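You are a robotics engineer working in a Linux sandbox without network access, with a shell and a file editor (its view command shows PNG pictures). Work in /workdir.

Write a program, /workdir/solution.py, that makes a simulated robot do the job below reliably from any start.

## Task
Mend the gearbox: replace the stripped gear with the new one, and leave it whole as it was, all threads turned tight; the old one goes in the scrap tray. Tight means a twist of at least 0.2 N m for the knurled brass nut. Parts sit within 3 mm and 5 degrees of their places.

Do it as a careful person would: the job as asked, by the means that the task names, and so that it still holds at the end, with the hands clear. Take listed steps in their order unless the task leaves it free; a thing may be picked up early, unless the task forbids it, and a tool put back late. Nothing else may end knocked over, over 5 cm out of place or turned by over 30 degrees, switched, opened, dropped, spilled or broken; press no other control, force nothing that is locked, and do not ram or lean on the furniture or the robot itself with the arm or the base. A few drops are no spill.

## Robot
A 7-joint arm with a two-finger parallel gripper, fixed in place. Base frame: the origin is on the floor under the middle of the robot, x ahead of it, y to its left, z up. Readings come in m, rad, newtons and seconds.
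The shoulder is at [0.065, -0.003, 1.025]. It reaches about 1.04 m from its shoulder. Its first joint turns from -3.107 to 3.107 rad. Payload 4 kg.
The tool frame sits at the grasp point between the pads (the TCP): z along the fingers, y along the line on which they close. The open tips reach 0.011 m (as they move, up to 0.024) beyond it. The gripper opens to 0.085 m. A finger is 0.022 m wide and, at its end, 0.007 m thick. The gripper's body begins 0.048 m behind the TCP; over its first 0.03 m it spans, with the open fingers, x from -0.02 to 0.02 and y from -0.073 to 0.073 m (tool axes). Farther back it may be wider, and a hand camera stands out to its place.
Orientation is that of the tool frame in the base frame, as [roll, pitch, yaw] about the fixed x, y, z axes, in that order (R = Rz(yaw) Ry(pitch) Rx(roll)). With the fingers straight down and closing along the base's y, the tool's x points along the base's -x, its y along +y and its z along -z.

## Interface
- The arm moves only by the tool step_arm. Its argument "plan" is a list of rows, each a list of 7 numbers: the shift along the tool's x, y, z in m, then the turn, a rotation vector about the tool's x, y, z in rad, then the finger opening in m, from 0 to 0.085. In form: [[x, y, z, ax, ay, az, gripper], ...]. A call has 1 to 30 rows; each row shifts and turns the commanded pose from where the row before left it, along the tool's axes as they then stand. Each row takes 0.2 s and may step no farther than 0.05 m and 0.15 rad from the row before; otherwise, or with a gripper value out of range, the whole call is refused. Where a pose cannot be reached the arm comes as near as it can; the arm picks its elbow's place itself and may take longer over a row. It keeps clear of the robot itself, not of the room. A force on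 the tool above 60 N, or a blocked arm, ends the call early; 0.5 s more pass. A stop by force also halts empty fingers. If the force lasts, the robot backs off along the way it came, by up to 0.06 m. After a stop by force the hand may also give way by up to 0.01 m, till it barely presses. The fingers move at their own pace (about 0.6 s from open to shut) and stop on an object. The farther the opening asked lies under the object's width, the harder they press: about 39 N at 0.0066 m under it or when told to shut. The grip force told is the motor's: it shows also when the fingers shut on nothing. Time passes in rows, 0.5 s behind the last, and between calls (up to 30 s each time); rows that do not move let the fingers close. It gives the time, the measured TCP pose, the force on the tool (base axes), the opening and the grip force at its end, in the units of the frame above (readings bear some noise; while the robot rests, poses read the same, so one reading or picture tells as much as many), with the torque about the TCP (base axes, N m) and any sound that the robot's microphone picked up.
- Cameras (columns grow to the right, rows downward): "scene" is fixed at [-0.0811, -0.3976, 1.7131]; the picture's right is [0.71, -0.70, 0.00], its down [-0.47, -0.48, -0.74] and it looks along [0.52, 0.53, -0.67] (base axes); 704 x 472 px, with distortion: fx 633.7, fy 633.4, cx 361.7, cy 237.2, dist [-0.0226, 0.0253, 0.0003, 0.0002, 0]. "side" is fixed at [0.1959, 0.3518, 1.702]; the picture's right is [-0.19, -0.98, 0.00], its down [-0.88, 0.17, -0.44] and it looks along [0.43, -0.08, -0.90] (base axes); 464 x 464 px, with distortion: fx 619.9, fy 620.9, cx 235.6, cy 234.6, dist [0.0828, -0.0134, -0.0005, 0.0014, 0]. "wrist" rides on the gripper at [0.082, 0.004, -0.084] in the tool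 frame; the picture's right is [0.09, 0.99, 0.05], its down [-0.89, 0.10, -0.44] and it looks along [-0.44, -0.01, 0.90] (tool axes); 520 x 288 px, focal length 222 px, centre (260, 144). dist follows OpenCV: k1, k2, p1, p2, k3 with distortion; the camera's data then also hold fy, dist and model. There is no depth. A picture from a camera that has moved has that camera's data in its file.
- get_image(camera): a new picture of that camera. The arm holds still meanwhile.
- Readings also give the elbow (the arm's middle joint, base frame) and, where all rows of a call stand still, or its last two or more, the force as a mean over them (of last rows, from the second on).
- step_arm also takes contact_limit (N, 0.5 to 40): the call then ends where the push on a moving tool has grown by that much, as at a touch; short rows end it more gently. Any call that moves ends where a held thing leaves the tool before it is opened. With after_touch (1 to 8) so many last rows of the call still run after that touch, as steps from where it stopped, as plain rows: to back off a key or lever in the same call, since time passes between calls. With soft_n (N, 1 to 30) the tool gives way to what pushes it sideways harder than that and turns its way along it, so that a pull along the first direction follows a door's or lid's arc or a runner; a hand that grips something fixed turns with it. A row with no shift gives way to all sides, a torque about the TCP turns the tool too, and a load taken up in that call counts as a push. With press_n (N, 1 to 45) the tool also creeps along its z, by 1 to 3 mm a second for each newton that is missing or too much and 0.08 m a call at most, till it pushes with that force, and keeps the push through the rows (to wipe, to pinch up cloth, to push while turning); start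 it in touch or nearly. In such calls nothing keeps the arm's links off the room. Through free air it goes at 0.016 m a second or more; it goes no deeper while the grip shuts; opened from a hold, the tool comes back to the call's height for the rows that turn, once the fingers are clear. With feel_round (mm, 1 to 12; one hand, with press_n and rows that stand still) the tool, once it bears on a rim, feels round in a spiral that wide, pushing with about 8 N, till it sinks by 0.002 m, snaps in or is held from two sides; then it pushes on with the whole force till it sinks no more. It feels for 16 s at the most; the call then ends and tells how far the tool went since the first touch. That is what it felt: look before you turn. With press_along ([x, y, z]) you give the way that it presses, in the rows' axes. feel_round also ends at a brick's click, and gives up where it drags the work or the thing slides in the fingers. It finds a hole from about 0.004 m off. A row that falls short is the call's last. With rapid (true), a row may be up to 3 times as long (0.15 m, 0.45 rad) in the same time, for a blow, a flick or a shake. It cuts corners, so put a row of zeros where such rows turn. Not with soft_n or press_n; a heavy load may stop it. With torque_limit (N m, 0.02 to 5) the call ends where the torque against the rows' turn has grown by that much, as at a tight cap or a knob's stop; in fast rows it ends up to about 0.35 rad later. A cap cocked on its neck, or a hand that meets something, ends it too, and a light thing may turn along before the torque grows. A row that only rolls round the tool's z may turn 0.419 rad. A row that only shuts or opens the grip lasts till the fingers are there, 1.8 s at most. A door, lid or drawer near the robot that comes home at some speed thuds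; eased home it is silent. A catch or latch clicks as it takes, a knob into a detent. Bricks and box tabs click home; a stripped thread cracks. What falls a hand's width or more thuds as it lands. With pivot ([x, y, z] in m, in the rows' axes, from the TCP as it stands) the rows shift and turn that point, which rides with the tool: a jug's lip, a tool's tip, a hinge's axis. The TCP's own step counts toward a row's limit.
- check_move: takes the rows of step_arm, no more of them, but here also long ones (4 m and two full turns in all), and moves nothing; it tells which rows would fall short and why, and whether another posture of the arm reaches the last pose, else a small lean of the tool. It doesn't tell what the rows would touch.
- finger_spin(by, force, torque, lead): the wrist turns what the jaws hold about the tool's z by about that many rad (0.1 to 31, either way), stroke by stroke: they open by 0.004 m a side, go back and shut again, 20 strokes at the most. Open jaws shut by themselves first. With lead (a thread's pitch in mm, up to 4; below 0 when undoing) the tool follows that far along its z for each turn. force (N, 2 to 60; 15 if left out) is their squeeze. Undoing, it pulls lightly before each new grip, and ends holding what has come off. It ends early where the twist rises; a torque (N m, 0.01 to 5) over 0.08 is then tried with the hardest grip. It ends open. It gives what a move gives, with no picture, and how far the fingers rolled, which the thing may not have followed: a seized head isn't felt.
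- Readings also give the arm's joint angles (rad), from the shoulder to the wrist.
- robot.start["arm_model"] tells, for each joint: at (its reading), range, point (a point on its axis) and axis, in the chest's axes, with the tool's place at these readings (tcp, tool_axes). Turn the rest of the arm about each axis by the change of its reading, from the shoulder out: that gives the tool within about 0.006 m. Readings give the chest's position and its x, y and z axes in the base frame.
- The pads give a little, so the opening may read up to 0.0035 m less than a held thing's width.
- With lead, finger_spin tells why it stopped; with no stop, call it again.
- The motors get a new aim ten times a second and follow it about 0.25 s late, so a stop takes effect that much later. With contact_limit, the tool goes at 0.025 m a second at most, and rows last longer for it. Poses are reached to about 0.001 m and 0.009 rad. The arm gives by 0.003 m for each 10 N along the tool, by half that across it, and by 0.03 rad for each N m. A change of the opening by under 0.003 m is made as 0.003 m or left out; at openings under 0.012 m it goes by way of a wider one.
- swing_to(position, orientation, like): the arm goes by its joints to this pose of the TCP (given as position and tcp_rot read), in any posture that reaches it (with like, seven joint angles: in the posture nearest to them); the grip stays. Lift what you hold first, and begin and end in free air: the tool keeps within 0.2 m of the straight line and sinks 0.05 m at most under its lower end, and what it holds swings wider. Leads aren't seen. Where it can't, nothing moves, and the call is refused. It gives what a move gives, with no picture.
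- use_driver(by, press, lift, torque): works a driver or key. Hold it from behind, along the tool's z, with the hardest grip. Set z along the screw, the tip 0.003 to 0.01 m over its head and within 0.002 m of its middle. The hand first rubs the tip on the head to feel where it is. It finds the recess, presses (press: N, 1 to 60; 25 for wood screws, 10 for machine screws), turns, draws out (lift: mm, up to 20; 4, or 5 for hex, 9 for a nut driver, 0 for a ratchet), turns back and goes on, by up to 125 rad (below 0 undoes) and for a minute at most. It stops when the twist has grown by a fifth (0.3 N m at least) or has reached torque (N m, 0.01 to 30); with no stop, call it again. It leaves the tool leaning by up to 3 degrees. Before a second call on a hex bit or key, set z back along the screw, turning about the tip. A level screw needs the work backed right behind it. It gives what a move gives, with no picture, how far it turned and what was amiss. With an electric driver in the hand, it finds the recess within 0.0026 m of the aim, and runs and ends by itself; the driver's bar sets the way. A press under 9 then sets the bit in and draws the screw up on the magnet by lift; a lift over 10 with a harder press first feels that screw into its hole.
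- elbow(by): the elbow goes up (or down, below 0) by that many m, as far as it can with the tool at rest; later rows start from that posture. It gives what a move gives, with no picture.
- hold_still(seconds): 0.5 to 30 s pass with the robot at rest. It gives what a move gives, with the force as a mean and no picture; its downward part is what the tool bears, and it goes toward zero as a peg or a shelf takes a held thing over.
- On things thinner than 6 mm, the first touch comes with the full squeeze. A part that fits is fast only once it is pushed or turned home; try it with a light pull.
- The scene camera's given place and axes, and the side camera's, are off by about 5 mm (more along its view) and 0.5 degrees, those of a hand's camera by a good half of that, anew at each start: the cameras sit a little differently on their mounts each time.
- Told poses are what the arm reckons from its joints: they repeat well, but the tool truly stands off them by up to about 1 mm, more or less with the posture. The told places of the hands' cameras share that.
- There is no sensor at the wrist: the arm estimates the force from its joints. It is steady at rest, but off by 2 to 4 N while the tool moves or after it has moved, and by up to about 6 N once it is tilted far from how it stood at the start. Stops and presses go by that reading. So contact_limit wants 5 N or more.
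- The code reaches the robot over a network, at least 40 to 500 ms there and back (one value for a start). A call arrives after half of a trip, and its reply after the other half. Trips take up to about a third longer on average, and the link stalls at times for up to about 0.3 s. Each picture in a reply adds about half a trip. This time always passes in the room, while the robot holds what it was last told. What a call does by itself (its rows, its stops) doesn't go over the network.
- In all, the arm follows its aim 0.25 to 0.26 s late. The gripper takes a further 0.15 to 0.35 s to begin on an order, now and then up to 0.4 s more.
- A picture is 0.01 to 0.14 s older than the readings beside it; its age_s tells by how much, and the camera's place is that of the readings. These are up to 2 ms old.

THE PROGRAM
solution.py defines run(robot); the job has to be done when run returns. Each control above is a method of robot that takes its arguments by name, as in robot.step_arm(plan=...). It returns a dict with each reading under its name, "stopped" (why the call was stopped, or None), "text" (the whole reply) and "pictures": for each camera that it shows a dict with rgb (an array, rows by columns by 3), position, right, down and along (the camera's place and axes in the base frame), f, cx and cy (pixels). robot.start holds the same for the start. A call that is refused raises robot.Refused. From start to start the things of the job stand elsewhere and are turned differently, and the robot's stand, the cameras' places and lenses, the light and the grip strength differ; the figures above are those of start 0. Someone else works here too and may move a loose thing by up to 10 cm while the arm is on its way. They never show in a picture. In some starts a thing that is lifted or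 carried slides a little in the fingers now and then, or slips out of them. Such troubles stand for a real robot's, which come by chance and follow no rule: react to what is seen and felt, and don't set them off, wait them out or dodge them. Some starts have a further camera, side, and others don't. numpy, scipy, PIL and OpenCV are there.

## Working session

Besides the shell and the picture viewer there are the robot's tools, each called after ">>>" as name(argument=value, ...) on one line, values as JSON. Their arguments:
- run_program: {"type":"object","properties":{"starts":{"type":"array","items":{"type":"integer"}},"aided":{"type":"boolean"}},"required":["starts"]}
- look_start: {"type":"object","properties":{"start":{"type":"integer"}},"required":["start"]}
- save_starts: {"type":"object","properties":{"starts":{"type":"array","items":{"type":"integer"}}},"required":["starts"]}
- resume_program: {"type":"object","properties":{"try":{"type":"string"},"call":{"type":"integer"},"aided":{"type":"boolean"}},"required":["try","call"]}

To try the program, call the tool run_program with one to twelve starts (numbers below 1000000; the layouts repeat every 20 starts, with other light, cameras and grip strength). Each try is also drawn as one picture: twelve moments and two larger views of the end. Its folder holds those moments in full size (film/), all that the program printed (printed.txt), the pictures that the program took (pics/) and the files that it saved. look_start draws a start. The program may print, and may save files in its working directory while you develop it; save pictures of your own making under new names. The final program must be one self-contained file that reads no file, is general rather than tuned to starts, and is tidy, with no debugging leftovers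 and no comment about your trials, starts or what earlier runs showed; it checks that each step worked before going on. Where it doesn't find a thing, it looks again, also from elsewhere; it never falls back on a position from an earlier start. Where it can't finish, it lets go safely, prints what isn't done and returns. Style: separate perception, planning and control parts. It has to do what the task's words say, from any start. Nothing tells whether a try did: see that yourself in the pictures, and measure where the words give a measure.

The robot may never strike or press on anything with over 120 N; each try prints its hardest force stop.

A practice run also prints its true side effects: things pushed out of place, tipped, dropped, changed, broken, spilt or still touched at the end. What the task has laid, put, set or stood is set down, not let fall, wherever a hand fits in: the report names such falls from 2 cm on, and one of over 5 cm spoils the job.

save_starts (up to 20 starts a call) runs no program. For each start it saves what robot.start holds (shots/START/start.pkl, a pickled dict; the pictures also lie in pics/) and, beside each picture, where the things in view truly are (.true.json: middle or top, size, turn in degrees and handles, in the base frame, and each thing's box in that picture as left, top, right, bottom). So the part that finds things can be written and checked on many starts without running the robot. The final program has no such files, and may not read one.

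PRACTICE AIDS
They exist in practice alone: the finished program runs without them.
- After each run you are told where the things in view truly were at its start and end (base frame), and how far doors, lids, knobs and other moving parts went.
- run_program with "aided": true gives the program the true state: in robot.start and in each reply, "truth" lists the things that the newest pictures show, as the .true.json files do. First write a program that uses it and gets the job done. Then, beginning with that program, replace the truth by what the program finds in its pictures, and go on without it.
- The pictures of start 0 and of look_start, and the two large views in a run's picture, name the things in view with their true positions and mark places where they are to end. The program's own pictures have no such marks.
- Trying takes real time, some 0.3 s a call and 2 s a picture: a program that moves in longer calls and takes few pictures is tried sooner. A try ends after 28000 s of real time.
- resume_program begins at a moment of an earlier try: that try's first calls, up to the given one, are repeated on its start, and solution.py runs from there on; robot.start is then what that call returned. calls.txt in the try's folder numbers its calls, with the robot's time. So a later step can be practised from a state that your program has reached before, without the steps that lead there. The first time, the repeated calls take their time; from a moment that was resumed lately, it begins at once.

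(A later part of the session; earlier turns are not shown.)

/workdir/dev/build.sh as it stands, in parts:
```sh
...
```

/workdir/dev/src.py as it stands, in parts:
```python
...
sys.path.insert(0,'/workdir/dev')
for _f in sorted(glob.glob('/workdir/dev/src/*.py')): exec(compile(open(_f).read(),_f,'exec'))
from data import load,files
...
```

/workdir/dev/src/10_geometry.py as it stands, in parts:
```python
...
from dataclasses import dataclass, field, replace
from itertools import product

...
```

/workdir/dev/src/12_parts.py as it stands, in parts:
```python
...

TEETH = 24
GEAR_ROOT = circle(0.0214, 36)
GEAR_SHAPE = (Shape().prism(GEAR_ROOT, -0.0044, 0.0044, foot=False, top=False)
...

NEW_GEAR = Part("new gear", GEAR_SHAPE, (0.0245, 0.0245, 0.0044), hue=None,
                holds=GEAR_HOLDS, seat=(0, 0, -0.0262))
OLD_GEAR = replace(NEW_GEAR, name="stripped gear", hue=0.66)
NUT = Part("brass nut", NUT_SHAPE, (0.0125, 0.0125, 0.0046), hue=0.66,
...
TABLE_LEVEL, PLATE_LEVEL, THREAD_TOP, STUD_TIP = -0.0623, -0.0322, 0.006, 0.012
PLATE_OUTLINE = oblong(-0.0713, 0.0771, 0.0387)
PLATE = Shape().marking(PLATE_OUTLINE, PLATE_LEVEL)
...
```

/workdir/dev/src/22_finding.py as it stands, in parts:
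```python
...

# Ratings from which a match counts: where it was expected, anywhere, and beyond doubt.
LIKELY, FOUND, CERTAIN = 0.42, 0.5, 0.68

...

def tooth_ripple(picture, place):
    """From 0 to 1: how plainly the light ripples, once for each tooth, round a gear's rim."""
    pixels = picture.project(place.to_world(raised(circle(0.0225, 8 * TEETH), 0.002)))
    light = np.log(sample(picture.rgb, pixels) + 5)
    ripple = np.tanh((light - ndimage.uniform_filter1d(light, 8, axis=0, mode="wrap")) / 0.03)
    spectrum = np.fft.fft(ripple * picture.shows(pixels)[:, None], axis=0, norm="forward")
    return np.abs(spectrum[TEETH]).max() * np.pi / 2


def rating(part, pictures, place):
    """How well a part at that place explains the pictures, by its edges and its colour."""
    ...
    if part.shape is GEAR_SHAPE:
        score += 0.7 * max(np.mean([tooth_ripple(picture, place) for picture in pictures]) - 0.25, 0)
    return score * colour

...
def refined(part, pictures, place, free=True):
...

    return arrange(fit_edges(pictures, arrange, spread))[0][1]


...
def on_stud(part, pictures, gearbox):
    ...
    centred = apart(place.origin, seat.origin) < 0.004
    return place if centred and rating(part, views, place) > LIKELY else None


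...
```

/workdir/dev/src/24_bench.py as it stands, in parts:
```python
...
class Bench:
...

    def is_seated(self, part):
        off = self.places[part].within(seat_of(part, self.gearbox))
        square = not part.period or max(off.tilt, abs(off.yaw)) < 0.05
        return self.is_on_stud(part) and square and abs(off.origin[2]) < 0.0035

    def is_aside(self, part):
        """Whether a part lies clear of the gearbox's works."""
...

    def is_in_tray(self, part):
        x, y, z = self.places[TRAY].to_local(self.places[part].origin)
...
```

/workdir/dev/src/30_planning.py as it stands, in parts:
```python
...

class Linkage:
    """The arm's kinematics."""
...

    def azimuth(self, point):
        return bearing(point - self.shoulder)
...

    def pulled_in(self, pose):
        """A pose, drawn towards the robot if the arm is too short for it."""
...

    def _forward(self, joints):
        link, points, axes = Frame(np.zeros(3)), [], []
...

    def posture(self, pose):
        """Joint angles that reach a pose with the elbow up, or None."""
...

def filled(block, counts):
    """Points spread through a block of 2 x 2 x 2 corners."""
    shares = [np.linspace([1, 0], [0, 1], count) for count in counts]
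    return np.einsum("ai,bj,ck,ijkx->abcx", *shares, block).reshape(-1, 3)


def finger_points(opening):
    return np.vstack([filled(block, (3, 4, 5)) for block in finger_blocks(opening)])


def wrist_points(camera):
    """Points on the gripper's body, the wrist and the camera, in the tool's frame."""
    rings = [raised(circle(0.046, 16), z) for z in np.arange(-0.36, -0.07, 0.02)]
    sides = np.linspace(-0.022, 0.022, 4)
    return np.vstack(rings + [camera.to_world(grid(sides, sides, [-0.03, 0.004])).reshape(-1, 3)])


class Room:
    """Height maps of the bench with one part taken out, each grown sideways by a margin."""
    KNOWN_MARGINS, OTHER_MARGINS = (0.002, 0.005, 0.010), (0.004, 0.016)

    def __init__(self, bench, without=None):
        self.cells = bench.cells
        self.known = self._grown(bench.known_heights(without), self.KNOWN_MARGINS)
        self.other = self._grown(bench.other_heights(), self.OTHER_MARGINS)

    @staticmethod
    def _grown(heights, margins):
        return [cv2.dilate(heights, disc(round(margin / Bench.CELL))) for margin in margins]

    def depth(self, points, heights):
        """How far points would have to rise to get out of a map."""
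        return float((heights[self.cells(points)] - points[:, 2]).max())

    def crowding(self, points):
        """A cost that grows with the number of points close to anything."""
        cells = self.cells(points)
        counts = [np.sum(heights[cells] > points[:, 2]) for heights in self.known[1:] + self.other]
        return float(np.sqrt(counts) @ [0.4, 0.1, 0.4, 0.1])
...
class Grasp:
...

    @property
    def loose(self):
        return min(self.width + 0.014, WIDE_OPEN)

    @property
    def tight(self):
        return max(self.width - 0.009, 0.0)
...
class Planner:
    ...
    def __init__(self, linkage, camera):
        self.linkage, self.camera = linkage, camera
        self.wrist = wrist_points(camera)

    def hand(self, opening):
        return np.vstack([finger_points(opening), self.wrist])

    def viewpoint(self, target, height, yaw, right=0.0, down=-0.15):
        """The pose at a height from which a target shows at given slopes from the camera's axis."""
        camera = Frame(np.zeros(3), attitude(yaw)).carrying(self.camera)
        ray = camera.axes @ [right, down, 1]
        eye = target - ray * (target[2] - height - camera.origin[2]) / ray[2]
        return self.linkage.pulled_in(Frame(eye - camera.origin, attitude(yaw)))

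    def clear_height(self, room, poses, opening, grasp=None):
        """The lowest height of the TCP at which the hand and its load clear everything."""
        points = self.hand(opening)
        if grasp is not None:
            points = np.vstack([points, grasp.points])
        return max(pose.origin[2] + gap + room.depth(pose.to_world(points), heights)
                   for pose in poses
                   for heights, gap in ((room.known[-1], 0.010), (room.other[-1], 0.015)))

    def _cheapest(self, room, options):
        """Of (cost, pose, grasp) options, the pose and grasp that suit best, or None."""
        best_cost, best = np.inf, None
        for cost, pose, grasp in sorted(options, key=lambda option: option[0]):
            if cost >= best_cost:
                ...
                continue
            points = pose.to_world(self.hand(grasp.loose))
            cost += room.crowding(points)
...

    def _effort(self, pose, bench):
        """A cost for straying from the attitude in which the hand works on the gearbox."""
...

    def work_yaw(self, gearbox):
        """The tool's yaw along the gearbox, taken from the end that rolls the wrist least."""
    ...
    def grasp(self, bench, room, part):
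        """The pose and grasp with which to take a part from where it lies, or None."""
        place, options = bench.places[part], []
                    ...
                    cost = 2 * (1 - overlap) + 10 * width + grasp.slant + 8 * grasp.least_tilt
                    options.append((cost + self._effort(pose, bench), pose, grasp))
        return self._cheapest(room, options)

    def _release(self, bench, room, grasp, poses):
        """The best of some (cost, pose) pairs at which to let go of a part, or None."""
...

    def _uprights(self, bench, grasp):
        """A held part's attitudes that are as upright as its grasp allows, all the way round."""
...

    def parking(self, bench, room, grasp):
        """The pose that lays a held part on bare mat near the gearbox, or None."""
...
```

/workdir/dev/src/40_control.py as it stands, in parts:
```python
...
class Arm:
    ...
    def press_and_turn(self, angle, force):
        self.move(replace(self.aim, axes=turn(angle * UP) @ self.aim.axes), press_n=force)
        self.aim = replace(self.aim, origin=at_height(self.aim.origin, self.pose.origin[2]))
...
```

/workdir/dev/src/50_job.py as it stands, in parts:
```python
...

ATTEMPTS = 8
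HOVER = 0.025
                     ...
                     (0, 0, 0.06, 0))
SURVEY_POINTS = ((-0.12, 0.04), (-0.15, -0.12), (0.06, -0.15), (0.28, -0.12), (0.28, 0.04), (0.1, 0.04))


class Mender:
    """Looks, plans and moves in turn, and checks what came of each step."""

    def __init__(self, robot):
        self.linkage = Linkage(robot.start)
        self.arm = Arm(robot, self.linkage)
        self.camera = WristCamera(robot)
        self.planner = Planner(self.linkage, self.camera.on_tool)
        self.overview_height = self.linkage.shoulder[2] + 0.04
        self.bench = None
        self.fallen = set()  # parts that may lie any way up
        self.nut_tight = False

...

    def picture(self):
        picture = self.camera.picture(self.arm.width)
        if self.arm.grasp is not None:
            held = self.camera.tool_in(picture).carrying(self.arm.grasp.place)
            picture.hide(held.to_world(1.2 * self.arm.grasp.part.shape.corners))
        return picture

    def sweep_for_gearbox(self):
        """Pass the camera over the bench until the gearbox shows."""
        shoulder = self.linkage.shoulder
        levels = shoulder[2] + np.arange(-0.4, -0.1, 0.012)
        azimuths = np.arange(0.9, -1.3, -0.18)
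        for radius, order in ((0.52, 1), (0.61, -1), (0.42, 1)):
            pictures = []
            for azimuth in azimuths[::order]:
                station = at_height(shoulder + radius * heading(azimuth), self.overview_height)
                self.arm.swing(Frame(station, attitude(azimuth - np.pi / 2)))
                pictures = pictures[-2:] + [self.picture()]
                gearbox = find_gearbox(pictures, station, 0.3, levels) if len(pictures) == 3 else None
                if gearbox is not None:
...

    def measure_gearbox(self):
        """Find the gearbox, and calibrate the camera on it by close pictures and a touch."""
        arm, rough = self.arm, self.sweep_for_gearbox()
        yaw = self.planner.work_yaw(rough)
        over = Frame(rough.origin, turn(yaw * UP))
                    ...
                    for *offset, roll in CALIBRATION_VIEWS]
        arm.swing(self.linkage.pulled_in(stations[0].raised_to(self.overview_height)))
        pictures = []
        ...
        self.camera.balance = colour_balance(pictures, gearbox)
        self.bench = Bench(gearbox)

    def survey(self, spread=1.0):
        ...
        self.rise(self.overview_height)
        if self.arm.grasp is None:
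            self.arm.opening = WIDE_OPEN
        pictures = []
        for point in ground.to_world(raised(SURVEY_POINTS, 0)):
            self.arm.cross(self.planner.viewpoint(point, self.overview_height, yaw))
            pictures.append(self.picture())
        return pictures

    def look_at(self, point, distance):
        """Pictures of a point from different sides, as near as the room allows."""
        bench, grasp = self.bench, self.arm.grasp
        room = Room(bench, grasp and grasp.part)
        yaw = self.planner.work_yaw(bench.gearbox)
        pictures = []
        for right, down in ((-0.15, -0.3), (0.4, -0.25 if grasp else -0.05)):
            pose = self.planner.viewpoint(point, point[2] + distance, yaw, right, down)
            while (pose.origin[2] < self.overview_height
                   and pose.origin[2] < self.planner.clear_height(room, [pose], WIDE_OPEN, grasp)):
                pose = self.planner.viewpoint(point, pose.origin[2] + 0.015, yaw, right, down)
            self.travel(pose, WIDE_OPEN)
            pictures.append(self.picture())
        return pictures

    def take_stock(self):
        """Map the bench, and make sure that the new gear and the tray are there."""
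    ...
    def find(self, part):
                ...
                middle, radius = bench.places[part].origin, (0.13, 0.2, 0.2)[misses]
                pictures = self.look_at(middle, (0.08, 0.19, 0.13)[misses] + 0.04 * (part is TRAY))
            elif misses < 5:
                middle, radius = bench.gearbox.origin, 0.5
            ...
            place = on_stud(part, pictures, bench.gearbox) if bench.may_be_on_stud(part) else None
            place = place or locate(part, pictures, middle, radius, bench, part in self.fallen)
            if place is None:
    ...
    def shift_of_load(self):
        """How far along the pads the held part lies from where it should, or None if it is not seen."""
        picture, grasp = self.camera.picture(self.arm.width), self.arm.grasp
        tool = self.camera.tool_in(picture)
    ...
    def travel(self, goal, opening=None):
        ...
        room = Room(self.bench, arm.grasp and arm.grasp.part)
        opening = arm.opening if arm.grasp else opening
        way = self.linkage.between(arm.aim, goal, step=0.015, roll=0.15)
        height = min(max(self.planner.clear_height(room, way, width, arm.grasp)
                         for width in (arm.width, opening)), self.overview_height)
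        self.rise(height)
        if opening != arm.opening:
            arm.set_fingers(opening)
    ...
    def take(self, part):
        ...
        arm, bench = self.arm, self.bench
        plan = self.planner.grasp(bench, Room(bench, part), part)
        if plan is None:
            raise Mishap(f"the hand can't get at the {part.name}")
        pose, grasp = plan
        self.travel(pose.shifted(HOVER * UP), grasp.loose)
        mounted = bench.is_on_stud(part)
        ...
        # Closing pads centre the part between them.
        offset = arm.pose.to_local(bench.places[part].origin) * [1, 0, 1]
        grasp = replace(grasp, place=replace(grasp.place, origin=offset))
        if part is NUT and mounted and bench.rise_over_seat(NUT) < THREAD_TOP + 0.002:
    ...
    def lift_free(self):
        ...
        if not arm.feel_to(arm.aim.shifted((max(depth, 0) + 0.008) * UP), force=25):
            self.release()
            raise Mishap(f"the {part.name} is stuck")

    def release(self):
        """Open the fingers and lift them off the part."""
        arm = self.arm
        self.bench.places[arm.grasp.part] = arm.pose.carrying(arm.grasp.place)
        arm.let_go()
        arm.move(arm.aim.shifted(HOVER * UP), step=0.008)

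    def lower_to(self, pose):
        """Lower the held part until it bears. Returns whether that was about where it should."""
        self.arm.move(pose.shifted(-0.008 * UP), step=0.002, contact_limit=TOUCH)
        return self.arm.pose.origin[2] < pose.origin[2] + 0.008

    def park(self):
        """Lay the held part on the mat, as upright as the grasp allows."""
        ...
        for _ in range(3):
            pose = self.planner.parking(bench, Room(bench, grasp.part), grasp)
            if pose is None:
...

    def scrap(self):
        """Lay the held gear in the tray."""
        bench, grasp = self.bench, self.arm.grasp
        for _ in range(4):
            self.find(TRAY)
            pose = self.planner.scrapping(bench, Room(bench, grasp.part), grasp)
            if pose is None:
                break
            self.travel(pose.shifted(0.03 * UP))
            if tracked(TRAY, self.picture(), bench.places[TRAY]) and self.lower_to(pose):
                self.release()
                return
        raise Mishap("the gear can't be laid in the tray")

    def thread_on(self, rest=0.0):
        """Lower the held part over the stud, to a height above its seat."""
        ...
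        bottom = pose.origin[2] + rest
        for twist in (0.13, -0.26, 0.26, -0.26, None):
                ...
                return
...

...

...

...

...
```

```bash
cd /workdir && cp -r dev/src dev/src_015 && python3 - <<'E'
def sub(f,a,b):
    s=open(f).read(); assert s.count(a)==1,(f,a,s.count(a)); open(f,'w').write(s.replace(a,b))
def span(f,a,b,new):
    s=open(f).read(); i=s.index(a); j=s.index(b,i); open(f,'w').write(s[:i]+new+s[j:])
f='dev/src/12_parts.py'
sub(f,'''(0.0245, 0.0245, 0.0044), hue=None,
''','''(0.0245, 0.0245, 0.0044), hue=None, period=2 * np.pi / TEETH,
''')
sub(f,'name="stripped gear", hue=0.66)','name="stripped gear", hue=0.66, period=0.0)')
sub(f,'TEETH = 24\n',"TEETH = 24  # a gear's x axis runs through a gap between two of them\n")
sub(f,'''PLATE_OUTLINE =''','''WALL_SIDE_LIMIT = -0.285  # the hand stays within this x: a wall stands at that end of the bench
PLATE_OUTLINE =''')

f='dev/src/22_finding.py'
span(f,'def tooth_ripple','def rating','''def tooth_ripple(picture, place):
    """How the light ripples, once for each tooth, round a gear's rim: as a size up to 1 and a phase."""
    pixels = picture.project(place.to_world(raised(circle(0.0227, 8 * TEETH), 0.003)))
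    light = np.log(sample(picture.rgb, pixels) + 5)
    ripple = np.tanh((light - ndimage.uniform_filter1d(light, 8, axis=0, mode="wrap")) / 0.03)
    spectrum = np.fft.fft(ripple * picture.shows(pixels)[:, None], axis=0, norm="forward")
    return max(spectrum[TEETH], key=abs) * np.pi / 2


''')
sub(f,'''        score += 0.7 * max(np.mean([tooth_ripple(picture, place) for picture in pictures]) - 0.25, 0)
''','''        ripple = np.mean([abs(tooth_ripple(picture, place)) for picture in pictures])
        score += 0.7 * max(ripple - 0.25, 0)
''')
sub(f,'''    return arrange(fit_edges(pictures, arrange, spread))[0][1]
''','''    fitted = arrange(fit_edges(pictures, arrange, spread))[0][1]
    if part is NEW_GEAR:  # the gaps between its white teeth are dark
        phase = np.angle(-sum(tooth_ripple(picture, fitted) for picture in pictures))
        fitted = replace(fitted, axes=fitted.axes @ turn(-phase / TEETH * UP))
    return fitted
''')

f='dev/src/24_bench.py'
span(f,'    def is_seated','    def is_aside','''    def is_seated(self, part):
        off = self.places[part].within(seat_of(part, self.gearbox))
        square = part is not BRIDGE or max(off.tilt, abs(off.yaw)) < 0.08
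        return self.is_on_stud(part) and square and abs(off.origin[2]) < 0.0025

''')
sub(f,'''    def is_in_tray''','''    def is_parked(self, part):
        """Whether a part lies on the bench by itself."""
        under = self.cells(self.places[part].to_world(part.shape.edges[:, 0]))
        return self.known_heights(part)[under].max() < self.table + 0.001

    def is_in_tray''')

f='dev/src/30_planning.py'
span(f,'class Linkage','    def azimuth','''def filled(block, counts):
    """Points spread through a block of 2 x 2 x 2 corners."""
    shares = [np.linspace([1, 0], [0, 1], count) for count in counts]
    return np.einsum("ai,bj,ck,ijkx->abcx", *shares, block).reshape(-1, 3)


def finger_points(opening):
    return np.vstack([filled(block, (3, 4, 5)) for block in finger_blocks(opening)])


def wrist_points(camera):
    """Points on the wrist and on all that stands out from it, in the tool's frame."""
    wrist = [raised(circle(0.046, 16), z) for z in np.arange(-0.36, -0.07, 0.02)]
    sides = np.linspace(-0.022, 0.022, 4)
    fittings = [camera.to_world(grid(sides, sides, [-0.03, 0.004])),
                grid([0.07, 0.095], 2 * sides, [-0.19, -0.15]), grid([-0.068], sides, [-0.15, -0.11])]
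    return np.vstack(wrist + [points.reshape(-1, 3) for points in fittings])


class Linkage:
    """The arm's kinematics, and the bounds within which the hand stays."""
    HAND_LENGTH, ARM_LENGTH = 0.31, 0.722  # from the wrist to the TCP, and to the shoulder at most
    MOST_ROLL = 2.7

    def __init__(self, start, camera):
        model = start["arm_model"]
        chest = Frame(np.array(start["chest position"], float), np.array(start["chest axes"]).T)
        self.rest, self.limits = np.array(model["at"]), np.array(model["range"])
        self.points, self.axes = chest.to_world(model["point"]), model["axis"] @ chest.axes.T
        self.tool = pose_in(start)
        self.shoulder = at_height(self.points[0], self.points[1, 2])
        self.wrist = wrist_points(camera)
        self.gearbox = None  # once it is found, it tells where the wall is

    def hand(self, opening):
        return np.vstack([finger_points(opening), self.wrist])

''')
span(f,'    def pulled_in','    def _forward','''    def overstep(self, pose):
        """By how much the hand would come too near to the wall."""
        if self.gearbox is None:
            return 0.0
        points = self.gearbox.to_local(pose.to_world(self.hand(0.04)))
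        return max(WALL_SIDE_LIMIT - points[:, 0].min() * self.gearbox.scale, 0.0)

    def pulled_in(self, pose):
        """A pose, drawn back from the wall, and towards the robot if the arm is too short for it."""
        if self.gearbox is not None:
            pose = pose.shifted(self.overstep(pose) * self.gearbox.axes[:, 0])
        wrist = pose.to_world([0, 0, -self.HAND_LENGTH]) - self.shoulder
        excess = np.hypot(*wrist[:2]) - np.sqrt(max(self.ARM_LENGTH ** 2 - wrist[2] ** 2, 0.01))
        return pose.shifted(-max(excess, 0) * unit(at_height(wrist, 0)))

''')
s=open(f).read(); i=s.index('def filled',s.index('def posture')); j=s.index('class Room'); open(f,'w').write(s[:i]+s[j:])
sub(f,'def finger_points','@lru_cache(maxsize=64)\ndef finger_points')
sub('dev/src/10_geometry.py','from itertools','from functools import lru_cache\nfrom itertools')
span(f,'''        self.wrist = wrist_points(camera)

    def hand(self, opening):
        return np.vstack([finger_points(opening), self.wrist])

    def viewpoint''','    def clear_height','''
    def viewpoint(self, target, height, yaw, right=0.0, down=-0.15):
        """The pose at a height from which a target shows at given slopes from the camera's axis.

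        The camera is turned away from the wall if there is no room for it at the given yaw.
        """
        for axes in (attitude(yaw), attitude(yaw - np.pi / 2)):
            camera = Frame(np.zeros(3), axes).carrying(self.camera)
            ray = camera.axes @ [right, down, 1]
            eye = target - ray * (target[2] - height - camera.origin[2]) / ray[2]
            pose = Frame(eye - camera.origin, axes)
            if self.linkage.overstep(pose) < 0.015:
                break
        return self.linkage.pulled_in(pose)

''')
sub(f,'points = self.hand(opening)','points = self.linkage.hand(opening)')
sub(f,'self.hand(grasp.loose)','self.linkage.hand(grasp.loose)')
span(f,'    def _effort','    def work_yaw','''    def _effort(self, pose, handy_yaw):
        """A cost for leaning the hand, and for rolling it away from a yaw."""
        yaw, lean = self.linkage.yaw_and_lean(pose)
        return 0.25 * abs(yaw - handy_yaw) + np.linalg.norm(lean)

''')
sub(f,'''    def _cheapest(self, room, options):
        """Of (cost, pose, grasp) options, the pose and grasp that suit best, or None."""
        best_cost, best = np.inf, None
''','''    def _cheapest(self, room, options, handy_yaw):
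        """Of (cost, pose, grasp) options, the pose and grasp that suit best, or None for both."""
        options = [(cost + self._effort(pose, handy_yaw), pose, grasp) for cost, pose, grasp in options]
        best_cost, best = np.inf, (None, None)
''')
sub(f,'''options.append((cost + self._effort(pose, bench), pose, grasp))
        return self._cheapest(room, options)''','''options.append((cost, pose, grasp))
        return self._cheapest(room, options, self.work_yaw(bench.gearbox))''')
sub(f,'from where it lies, or None."""','from where it lies."""')
span(f,'    def _release','    def _uprights','')
s=open(f).read(); s=s[:s.index('    def parking')]+'''    def parking(self, bench, room, grasp, handy_yaw):
        """The pose that lays a held part on bare mat near the gearbox, or None."""
        free = bench.bare_mat() & (room.known[0] < bench.table + 0.001)
        leeway = ndimage.distance_transform_edt(free) * bench.CELL
        steps = np.arange(-0.26, 0.26, 0.02)
        offsets = grid(steps, steps, [0]).reshape(-1, 3)
        spots = offsets @ bench.gearbox.axes.T + at_height(bench.gearbox.origin, bench.table)
        out = np.linalg.norm((spots - self.linkage.shoulder)[:, :2], axis=1)
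        awkwardness = (3 * np.linalg.norm(offsets, axis=1) + 10 * np.maximum(out - 0.6, 0)
                       + 15 * np.maximum(WALL_SIDE_LIMIT + 0.19 - offsets[:, 0], 0))
        options = []
        for axes in self._uprights(bench, grasp):
            outline = spots[:, None] + grasp.part.shape.edges[::3, 0] @ axes.T
            margin = leeway[bench.cells(outline)].min(axis=1)
            costs = awkwardness + 20 * np.maximum(0.07 - margin, 0)
            pose = grasp.touching_down(axes)
            options += [(costs[k], pose.shifted(spots[k]), grasp)
                        for k in np.argsort(costs + 100 * (margin < 0.012))[:40] if margin[k] >= 0.012]
        return self._cheapest(room, options, handy_yaw)[0]

    def scrapping(self, bench, room, grasp, handy_yaw):
        """The pose that lays a held gear in the tray, aslant if the tray is far out, or None."""
        floor = bench.places[TRAY].to_world([0, 0, TRAY_FLOOR])
        outward = heading(self.linkage.azimuth(floor))
        options = []
        for yaw, lean in product(np.arange(12) * np.pi / 6, (0, 0.1, 0.2, 0.3, 0.42)):
            axes = attitude(bench.gearbox.yaw + yaw, lean * np.cross(outward, UP))
            pose = grasp.touching_down(axes @ grasp.place.axes)
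            options += [(2 * lean + 20 * inward, pose.shifted(floor - inward * outward), grasp)
                        for inward in (0, 0.01)]
        return self._cheapest(room, options, handy_yaw)[0]

    def seating(self, bench, room, grasp):
        """The pose at which a held part is at its seat, or None."""
        seat = seat_of(grasp.part, bench.gearbox)
        options = [(0, grasp.pose_for(replace(seat, axes=turn(yaw * UP) @ seat.axes)), grasp)
                   for yaw in np.arange(0, 2 * np.pi - 0.01, grasp.part.period or np.pi / 12)]
        return self._cheapest(room, options, self.work_yaw(bench.gearbox))[0]
'''
open(f,'w').write(s)

f='dev/src/40_control.py'
sub(f,'''    @property
    def holding''','''    @property
    def yaw(self):
        return self.linkage.yaw_and_lean(self.aim)[0]

    @property
    def holding''')
sub(f,'''turn(angle * UP) @ self.aim.axes), press_n=force)''','''turn(angle * UP) @ self.aim.axes), press_n=force)''')

f='dev/src/50_job.py'
sub(f,'ATTEMPTS = 8','ATTEMPTS = 12')
span(f,'SURVEY_POINTS','\n\nclass Mender','''# The points of the bench that are pictured for its map: along, across, and the camera's turn.
SURVEY_VIEWS = ((0.1, 0.04, 0), (0.28, 0.04, 0), (0.28, -0.12, 0), (0.06, -0.15, 0), (-0.08, -0.1, 0),
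                (-0.17, -0.08, -1.57), (-0.14, 0.08, -1.57), (0.02, 0.1, -1.57), (0.2, 0.12, -1.57))
# Where a thing shows in close pictures, as slopes from the camera's axis: right and down.
CLOSE_VIEWS = ((-0.15, -0.3), (0.4, -0.05), (-0.2, 0.1))
''')
sub(f,'''        self.linkage = Linkage(robot.start)
        self.arm = Arm(robot, self.linkage)
        self.camera = WristCamera(robot)
''','''        self.camera = WristCamera(robot)
        self.linkage = Linkage(robot.start, self.camera.on_tool)
        self.arm = Arm(robot, self.linkage)
''')
sub(f,'''        self.fallen = set()  # parts that may lie any way up
''','''        self.dropped = set()  # parts that slipped out and have not been set down since
        self.tumbled = set()  # parts that may lie any way up
''')
span(f,'    def picture','    def measure_gearbox','''    def picture(self):
        return self.camera.picture(self.arm.width)

    def search_for_gearbox(self):
        """Picture one stretch of the bench after another, from three places, until the gearbox shows."""
        shoulder = self.linkage.shoulder
        levels = shoulder[2] + np.arange(-0.4, -0.1, 0.012)
        for radius, middle in ((0.58, 0.27), (0.5, 0.32), (0.62, 0.2), (0.58, -0.27), (0.58, -0.8)):
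            pictures = []
            for azimuth in middle + np.array([-0.17, 0, 0.17]):
                station = at_height(shoulder + radius * heading(azimuth), self.overview_height)
                self.arm.swing(Frame(station, attitude(azimuth - np.pi)))
                pictures.append(self.picture())
            gearbox = find_gearbox(pictures, shoulder + radius * heading(middle), 0.4, levels)
            if gearbox is not None:
                return gearbox
        raise Unfinished("the gearbox is nowhere to be seen")

''')
sub(f,'''        arm, rough = self.arm, self.sweep_for_gearbox()
''','''        arm, rough = self.arm, self.search_for_gearbox()
        self.linkage.gearbox = rough
''')
sub(f,'''        arm.swing(self.linkage.pulled_in(stations[0].raised_to''','''        arm.cross(self.linkage.pulled_in(stations[0].raised_to''')
sub(f,'''        self.bench = Bench(gearbox)
''','''        self.bench, self.linkage.gearbox = Bench(gearbox), gearbox
''')
span(f,'''        if self.arm.grasp is None:
            self.arm.opening = WIDE_OPEN''','    def take_stock','''        self.arm.opening = WIDE_OPEN
        pictures = []
        for along, across, roll in SURVEY_VIEWS:
            point = ground.to_world([along, across, 0])
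            self.arm.cross(self.planner.viewpoint(point, self.overview_height, yaw + roll))
            pictures.append(self.picture())
        return pictures

    def look_at(self, point, distance, count):
        """Pictures of a point from different sides, as near as the room allows."""
        room, yaw = Room(self.bench), self.planner.work_yaw(self.bench.gearbox)
        pictures = []
        for right, down in CLOSE_VIEWS[:count]:
            pose = self.planner.viewpoint(point, point[2] + distance, yaw, right, down)
            while pose.origin[2] < min(self.planner.clear_height(room, [pose], WIDE_OPEN),
                                       self.overview_height):
                pose = self.planner.viewpoint(point, pose.origin[2] + 0.015, yaw, right, down)
            self.travel(pose, WIDE_OPEN)
            pictures.append(self.picture())
        return pictures

''')
sub(f,'''                pictures = self.look_at(middle, (0.08, 0.19, 0.13)[misses] + 0.04 * (part is TRAY))
''','''                distance = (0.08, 0.19, 0.13)[misses] + 0.04 * (part is TRAY)
                pictures = self.look_at(middle, distance, 3 if misses or part in self.tumbled else 2)
''')
sub(f,'bench, part in self.fallen)','bench, part in self.tumbled)')
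sub(f,'self.camera.picture(self.arm.width), self.arm.grasp','self.picture(), self.arm.grasp')
sub(f,'''        height = min(max(self.planner.clear_height(room, way, width, arm.grasp)
                         for width in (arm.width, opening)), self.overview_height)
''','''        height = min(max(self.planner.clear_height(room, [arm.aim], arm.width, arm.grasp),
                         self.planner.clear_height(room, way, width, arm.grasp)), self.overview_height)
''')
sub(f,'''        opening = arm.opening if arm.grasp else opening
''','''        width = opening or arm.width
''')
sub(f,'if opening != arm.opening:','if opening not in (None, arm.opening):')
sub(f,'''        way = self.linkage.between(arm.aim, goal, step=0.015, roll=0.15)
''','''        way = map(self.linkage.pulled_in, self.linkage.between(arm.aim, goal, step=0.015, roll=0.15))
''')
sub(f,'''        plan = self.planner.grasp(bench, Room(bench, part), part)
        if plan is None:
            raise Mishap(f"the hand can't get at the {part.name}")
        pose, grasp = plan
''','''        pose, grasp = self.planner.grasp(bench, Room(bench, part), part)
        if pose is None:
            raise Mishap(f"the hand can't get at the {part.name}")
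''')
sub(f,'''        offset = arm.pose.to_local(bench.places[part].origin) * [1, 0, 1]
''','''        offset = arm.pose.to_local(bench.places[part].origin) * [1, 0, 1]
''')
span(f,'    def release','    def lower_to','''    def release(self):
        """Open the fingers and lift them off the part."""
        arm, part = self.arm, self.arm.grasp.part
        place = self.bench.places[part] = arm.pose.carrying(arm.grasp.place)
        self.dropped.discard(part)
        if place.tilt > 0.2:
            self.tumbled.add(part)
        else:
            self.tumbled.discard(part)
        arm.let_go()
        arm.move(arm.aim.shifted(HOVER * UP), step=0.008)

''')
sub(f,'self.planner.parking(bench, Room(bench, grasp.part), grasp)','self.planner.parking(bench, Room(bench, grasp.part), grasp, arm.yaw)')
span(f,'    def scrap(self','    def thread_on','''    def scrap(self):
        """Lay the held gear in the tray."""
        arm, bench = self.arm, self.bench
        pose = self.planner.scrapping(bench, Room(bench, OLD_GEAR), arm.grasp, arm.yaw)
        if pose is None:
            raise Mishap("the hand can't get at the tray")
        self.travel(pose.shifted(0.03 * UP))
        if not tracked(TRAY, self.picture(), bench.places[TRAY]):
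            raise Mishap("the tray has been moved")
        if not self.lower_to(pose):
            raise Mishap("the gear met something above the tray's floor")
        self.release()

''')
sub(f,'''        for twist in (0.13, -0.26, 0.26, -0.26, None):''','''        for twist in (0.05, -0.1, 0.17, -0.24, None):''')
sub(f,'if short < 0.0025:','if short < 0.0035:')
sub(f,'''            self.fallen.add(part)
            self.release()
''','''            self.release()
            self.dropped.add(part)
            self.tumbled.add(part)
''')
sub(f,'''            if attempt or look_first:
                self.find(part)
                if arrived(part):
''','''            if part is OLD_GEAR:
                self.find(TRAY)
            if attempt or look_first:
                self.find(part)
                if arrived(part) and part not in self.dropped:
''')
sub(f,'self.park, self.bench.is_aside,','self.park, self.bench.is_parked,')
E
grep -n "hide" dev/src/*.py; grep -h "on_stud\|find_gearbox" runs/015_start[0-5]/log.txt | cut -c5-70 | head -40
```

```text
dev/src/20_pictures.py:55:    def hide(self, points):
dev/src/24_bench.py:27:            picture.hide(self.tool_in(picture).to_world(block.reshape(-1, 3)))
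find_gearbox  [550.9 303.4 805.5 y-88 t0] 2.3s
find_gearbox  [554.2 303.4 804.8 y-88 t0] 2.2s
on_stud new gear  [553.8 303.3 775.3 y-88 t1] 0.0s
on_stud bearing bridge  [554.0 310.4 796.3 y-88 t0] 0.0s
on_stud brass nut  [554.4 303.3 810.7 y-88 t1] 0.0s
find_gearbox  [637.4 259.2 794.6 y-93 t0] 2.3s
find_gearbox  [635.2 263.0 794.6 y-93 t0] 2.2s
on_stud bearing bridge  [635.5 269.8 791.7 y-93 t1] 0.0s
on_stud new gear  [635.1 262.8 770.7 y-93 t1] 0.0s
on_stud bearing bridge  [636.2 270.7 792.4 y-93 t2] 0.0s
on_stud brass nut  [635.1 262.6 808.4 y-93 t2] 0.0s
find_gearbox  [523.0 231.0 805.7 y-85 t0] 2.1s
find_gearbox  [521.0 229.7 807.4 y-85 t0] 2.4s
on_stud new gear  None 0.0s
on_stud new gear  [520.3 229.9 782.8 y-85 t1] 0.0s
on_stud bearing bridge  [521.0 237.3 802.8 y-85 t1] 0.0s
on_stud brass nut  [521.0 229.8 818.4 y-84 t1] 0.0s
find_gearbox  [621.2 376.8 798.8 y-85 t0] 2.0s
find_gearbox  [618.2 377.5 803.3 y-85 t0] 2.5s
on_stud new gear  None 0.0s
on_stud new gear  [617.8 377.5 777.2 y-85 t2] 0.0s
on_stud bearing bridge  [618.0 384.4 797.2 y-85 t2] 0.0s
on_stud brass nut  [618.0 377.4 812.4 y-85 t5] 0.0s
find_gearbox  [650.7 328.9 790.2 y-87 t0] 2.0s
find_gearbox  [646.0 327.5 794.2 y-87 t0] 2.0s
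on_stud new gear  [645.5 327.1 769.4 y-87 t2] 0.0s
on_stud bearing bridge  [645.5 333.8 790.3 y-87 t1] 0.0s
on_stud brass nut  [646.2 326.8 804.4 y-86 t3] 0.0s
find_gearbox  [688.9 120.5 796.3 y-93 t0] 2.4s
find_gearbox  [687.8 122.0 797.5 y-93 t0] 2.0s
on_stud new gear  [687.8 122.1 770.8 y-93 t2] 0.0s
on_stud bearing bridge  [688.3 129.4 792.1 y-93 t1] 0.0s
on_stud brass nut  [687.7 122.3 806.6 y-92 t1] 0.0s
```

```bash
cd /workdir && cat > dev/ed.py <<'E'
def sub(f,a,b):
    f='/workdir/dev/src/'+f+'.py'; s=open(f).read(); assert s.count(a)==1,(f,a,s.count(a)); open(f,'w').write(s.replace(a,b))
def span(f,a,b,new):
    f='/workdir/dev/src/'+f+'.py'; s=open(f).read(); i=s.index(a); j=s.index(b,i); open(f,'w').write(s[:i]+new+s[j:])
E
cd dev && python3 - <<'E'
from ed import *
f='50_job'
sub(f,'''        self.dropped = set()  # parts that slipped out and have not been set down since
''','')
sub(f,'''        self.dropped.discard(part)
''','')
span(f,'    def free_hand','    def withdraw','''    def free_hand(self):
        """After a mishap: lay down what is still held. Returns whether it was dropped instead."""
        arm = self.arm
        for _ in range(3):
            if arm.holding:
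                with suppress(Mishap):
                    self.lift_free()
                    self.park()
        if arm.holding:
            raise Unfinished(f"the {arm.grasp.part.name} can't be laid down")
        if arm.grasp is None:
            return False
        part, held = arm.grasp.part, arm.pose.carrying(arm.grasp.place)
        self.release()
        ground = Room(self.bench, part).known[0][self.bench.cells(held.origin)]
        self.bench.places[part] = lying_on(part, held, ground)
        self.tumbled.add(part)
        return True

    def bring(self, part, deliver, arrived, look_first=True):
        """Take a part and deliver it, until it is seen to have arrived."""
        dropped = False
        for attempt in range(ATTEMPTS):
            try:
                if part is OLD_GEAR:
                    self.find(TRAY)
                if attempt or look_first:
                    self.find(part)
                    if arrived(part) and (self.bench.is_parked(part) or not dropped):
                        return
                dropped = False
                self.take(part)
                deliver()
            except Mishap as mishap:
                print(f"Trying again: {mishap}.")
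                dropped = self.free_hand()
        raise Unfinished(f"the {part.name} didn't get there in {ATTEMPTS} attempts")

''')
E
cd .. && dev/lg.sh 015_start2 "on_stud new gear  None" 8 14 150; dev/build.sh dev
```

```text
147 510.8  rise<travel  [0.521,0.2292,0.8398] [-3.142,0.004,1.791] F [-1.1,-1.5,-0.9] w 0.0331 0.0  
149 514.1  cross<travel  [0.5457,0.1628,0.8624] [-3.14,-0.007,1.658] F [-0.7,-1.2,-1.1] w 0.0851 0.1  
151 PIC 29 look_at wrist 
152 517.4  cross<travel  [0.4495,0.1974,0.8619] [3.141,-0.005,1.66] F [-1.9,-1.2,-0.4] w 0.0851 0.1  
154 PIC 30 look_at wrist 
  # on_stud new gear  None 0.0s
  # best_match new gear F (0.1549,'[540.8 220.5 748.9 y-0 t0]') 0.1s
  # best_match new gear T (0.3839,'[526.0 184.9 820.5 y-0 t117]') 1.7s
155 522.8  cross<travel  [0.5607,0.172,0.972] [-3.138,-0.005,1.66] F [-0.3,-1.1,-2.7] w 0.0851 0.1  
157 PIC 31 look_at wrist 
158 526.4  cross<travel  [0.4004,0.2299,0.9717] [3.14,-0.003,1.66] F [-2.9,-0.9,-1.0] w 0.0851 0.0  
160 PIC 32 look_at wrist 
  # on_stud new gear  [520.3 229.9 782.8 y-85 t1] 0.0s
  # === BRING bearing bridge fit
161 530.3  cross<travel  [0.4463,0.1618,0.8293] [-3.142,0.0,1.66] F [-1.4,-0.9,-1.3] w 0.0851 0.1  
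163 PIC 33 look_at wrist 
164 533.6  cross<travel  [0.3506,0.1963,0.8296] [3.135,0.002,1.66] F [-1.3,-0.7,-1.7] w 0.0851 0.0  
1771 ../solution.py
```

```bash
cd /workdir && cat > dev/t_seat.py <<'E'
import sys; sys.path.insert(0,'/workdir/dev')
from t_map import *
import re
ims=[]
for run in sorted(glob.glob('/workdir/runs/'+sys.argv[1])):
    b,st=bench_of(sorted(glob.glob(run+'/state*.pkl'))[0]); L=open(run+'/log.txt').read().split('\n'); pics=[]; out=[]
    for i,l in enumerate(L):
        if ' PIC ' in l and 'look_at' in l: pics.append(int(l.split()[2]))
        m=re.match(r'  # on_stud (.*?)  (.*)',l)
        if m:
            part={p.name:p for p in NAMES}[m.group(1)]; V=[wrist(load(glob.glob(run+'/p%03d_*'%k)[0]),st) for k in pics]
            seat=seat_of(part,b.gearbox); rises = np.arange(0, STUD_TIP - part.seat[2] + 0.012, 0.001)[:, None] * UP
            P=refined(part,V,best_shift(part.shape,V,seat,rises)[1])
            out.append('%s %s e%.2f r%.2f'%(part.name[:4],(P.within(seat).origin*1e3).round(1),edge_score(V,part.shape,P),rating(part,V,P)))
            if 'None' in l: ims+=[overlay(v,[(part.shape,P)],size=250,label=run[-7:]) for v in V]
        if l.startswith('  #'): pics=[]
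    print(run[-7:],' | '.join(out))
if ims: mont(ims,6)
E
python3 dev/t_seat.py '015*'
```

```text
_start0 new  [ 0.  -0.5  0.1] e0.35 r0.57 | bear [0.6 0.  0. ] e0.76 r0.76 | bras [ 0.1  0.1 -0.3] e0.67 r0.67
_start1 bear [ 1.  -0.1 -1.2] e0.76 r0.76 | new  [ 0.2 -0.1 -0.4] e0.33 r0.55 | bear [ 0.   0.6 -0.6] e0.74 r0.74 | bras [ 0.3 -0.1  0.3] e0.71 r0.71
_start2 new  [-0.2 -0.2 -0. ] e0.31 r0.42 | new  [-0.2 -0.6  1.7] e0.43 r0.59 | bear [0.1 0.6 0.2] e0.75 r0.75 | bras [-0.1 -0.   0.8] e0.69 r0.69
start27 bear [ 0.6  0.  -0.5] e0.72 r0.72 | new  [-0.3  0.2  0.6] e0.26 r0.47 | bear [ 0.1 -0.  -0. ] e0.75 r0.75 | bras [0.2 0.1 0.3] e0.69 r0.69
start29 new  [-0.   0.2 -0.8] e0.30 r0.49 | new  [0.5 0.1 0.3] e0.41 r0.66 | bear [ 0.5  0.6 -0.4] e0.81 r0.81 | bras [ 0.2  0.  -0.3] e0.67 r0.67
_start3 new  [-0.3  0.  -0.5] e0.29 r0.49 | new  [ 0.  -0.4  0.8] e0.42 r0.55 | bear [ 0.6  0.4 -0.1] e0.76 r0.76 | bras [ 0.  -0.1  0.5] e0.65 r0.65
_start4 new  [ 0.4 -0.5 -1.4] e0.31 r0.53 | bear [ 1.  -0.2 -0.7] e0.73 r0.73 | bras [ 0.7  0.1 -0.6] e0.65 r0.65
_start5 new  [-0.2  0.  -0.4] e0.34 r0.52 | bear [-0.   0.1  0.3] e0.77 r0.77 | bras [-0.3 -0.   0.4] e0.74 r0.74
_start6 
_start7 new  [ 0.2 -0.2 -1. ] e0.35 r0.56 | bear [ 0.3 -0.1 -0.1] e0.69 r0.69 | bras [0.1 0.  0.1] e0.61 r0.61
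_start8 new  [ 0.2 -0.1 -1. ] e0.48 r0.78 | bear [ 0.2 -0.3 -0.2] e0.75 r0.75 | bras [ 0.2  0.  -0.2] e0.71 r0.71
_start9 new  [ 0.3  0.1 -0.9] e0.30 r0.34 | new  [ 0.3 -0.1  1. ] e0.33 r0.49 | bear [-0.   0.5  0.5] e0.77 r0.77 | bras [0.1 0.1 0.3] e0.65 r0.65
```

View /workdir/view/a.png

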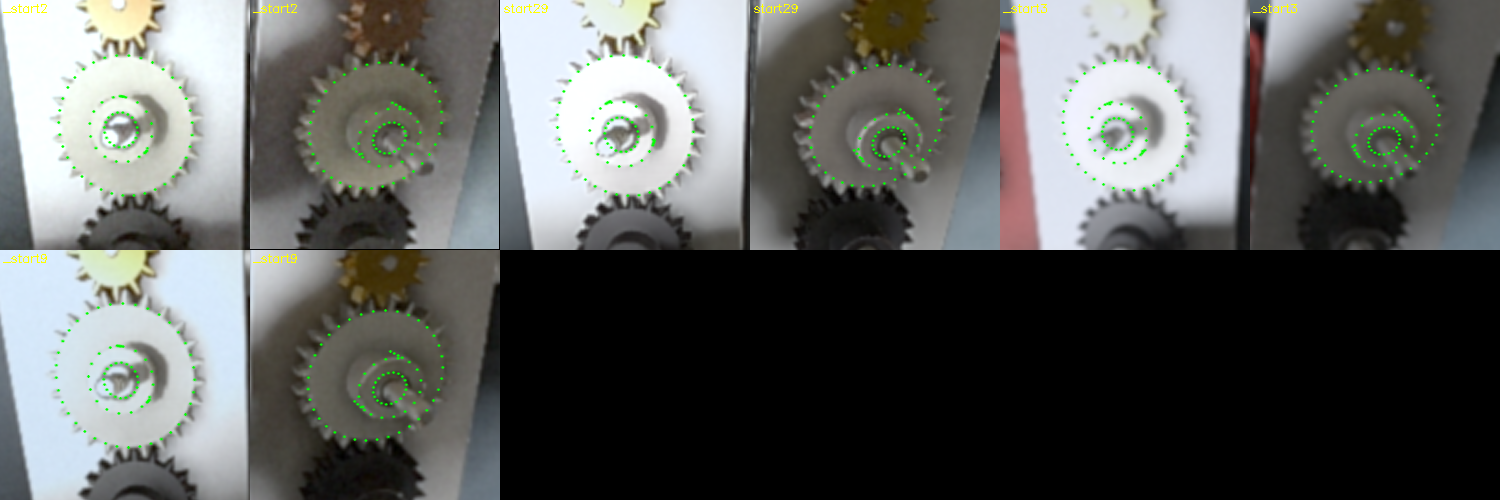

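```bash
cd /workdir && ls runs/012_start8/*.pkl | sed 's/.*\/p//; s/.pkl//' | tr '\n' ' '; cat > dev/t_empty.py <<'E'
import sys; sys.path.insert(0,'/workdir/dev')
from t_map import *
import re
for run in sorted(glob.glob('/workdir/runs/015*')):
    b,st=bench_of(sorted(glob.glob(run+'/state*.pkl'))[0]); L=open(run+'/log.txt').read().split('\n'); pics=[]; out=[]; empty=False
    for i,l in enumerate(L):
        if '# scrapping' in l: empty=True
        if '# seating' in l: empty=False
        if ' PIC ' in l and 'look_at' in l: pics.append(int(l.split()[2]))
        if l.startswith('  #') and pics and (empty or 'on_stud new' in l):
            part=NEW_GEAR; V=[wrist(load(glob.glob(run+'/p%03d_*'%k)[0]),st) for k in pics]
            seat=seat_of(part,b.gearbox); V=showing(V,seat)
            if V:
                rises = np.arange(0, STUD_TIP - part.seat[2] + 0.012, 0.001)[:, None] * UP
                P=refined(part,V,best_shift(part.shape,V,seat,rises)[1])
                out.append('%s%d e%.2f t%.2f r%.2f'%('E' if empty else 'G',len(V),edge_score(V,part.shape,P),np.mean([abs(tooth_ripple(v,P)) for v in V]),rating(part,V,P)))
        if l.startswith('  #'): pics=[]
    print(run[-7:],' | '.join(out))
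E
python3 dev/t_empty.py
```

```text
000_survey 001_survey 002_scene 003_cal 004_cal 005_cal 006_cal 007_cal 008_touch 009_nutopen 010_heldnut 011_heldnut 012_downnut 013_leftnut 014_stud 015_gripbridge 016_heldbridge 017_heldbridge 018_downbridge 019_leftbridge 020_oldgear 021_gripold 022_heldold 023_tray 024_heldold 025_downold 026_leftold 027_scene 028_farnew 029_nearnew 030_overnew 031_gripnew 032_heldnew 033_heldnew 034_innew 035_newin 036_scene 037_farbridge 038_nearbridge 039_overbridge 040_gripbridge 041_heldbridge 042_heldbridge 043_inbridge 044_bridgein 045_scene 046_farnut 047_nearnut 048_overnut 049_gripnut 050_heldnut 051_heldnut 052_innut 053_done runs/012_start8/start _start0 G2 e0.35 t0.57 r0.57
_start1 G2 e0.33 t0.57 r0.55
_start2 G2 e0.31 t0.40 r0.42 | G2 e0.43 t0.47 r0.59
start27 G2 e0.26 t0.55 r0.47
start29 E1 e0.09 t0.08 r0.09 | G2 e0.30 t0.52 r0.49 | G2 e0.41 t0.60 r0.66
_start3 E2 e0.05 t0.07 r0.05 | G2 e0.29 t0.54 r0.49 | G2 e0.42 t0.43 r0.55
_start4 G2 e0.31 t0.58 r0.53
_start5 G2 e0.34 t0.51 r0.52
_start6 E1 e0.06 t0.09 r0.06 | E1 e0.00 t0.00 r0.00
_start7 G2 e0.35 t0.54 r0.56
_start8 G2 e0.48 t0.67 r0.78
_start9 E1 e0.08 t0.08 r0.08 | G2 e0.30 t0.31 r0.34 | G2 e0.33 t0.48 r0.49
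```

```bash
cd /workdir/dev && python3 - <<'E'
from ed import *
sub('22_finding','''    return place if centred and rating(part, views, place) > LIKELY else None
''','''    enough = FAINT if part is NEW_GEAR else LIKELY
    return place if centred and rating(part, views, place) > enough else None
''')
sub('22_finding','''# Ratings from which a match counts: where it was expected, anywhere, and beyond doubt.
LIKELY, FOUND, CERTAIN = 0.42, 0.5, 0.68''','''# Ratings from which a match counts: white on steel, where it was expected, anywhere, beyond doubt.
FAINT, LIKELY, FOUND, CERTAIN = 0.25, 0.42, 0.5, 0.68''')
E
cd ..; dev/build.sh dev
```

```text
1772 ../solution.py
```

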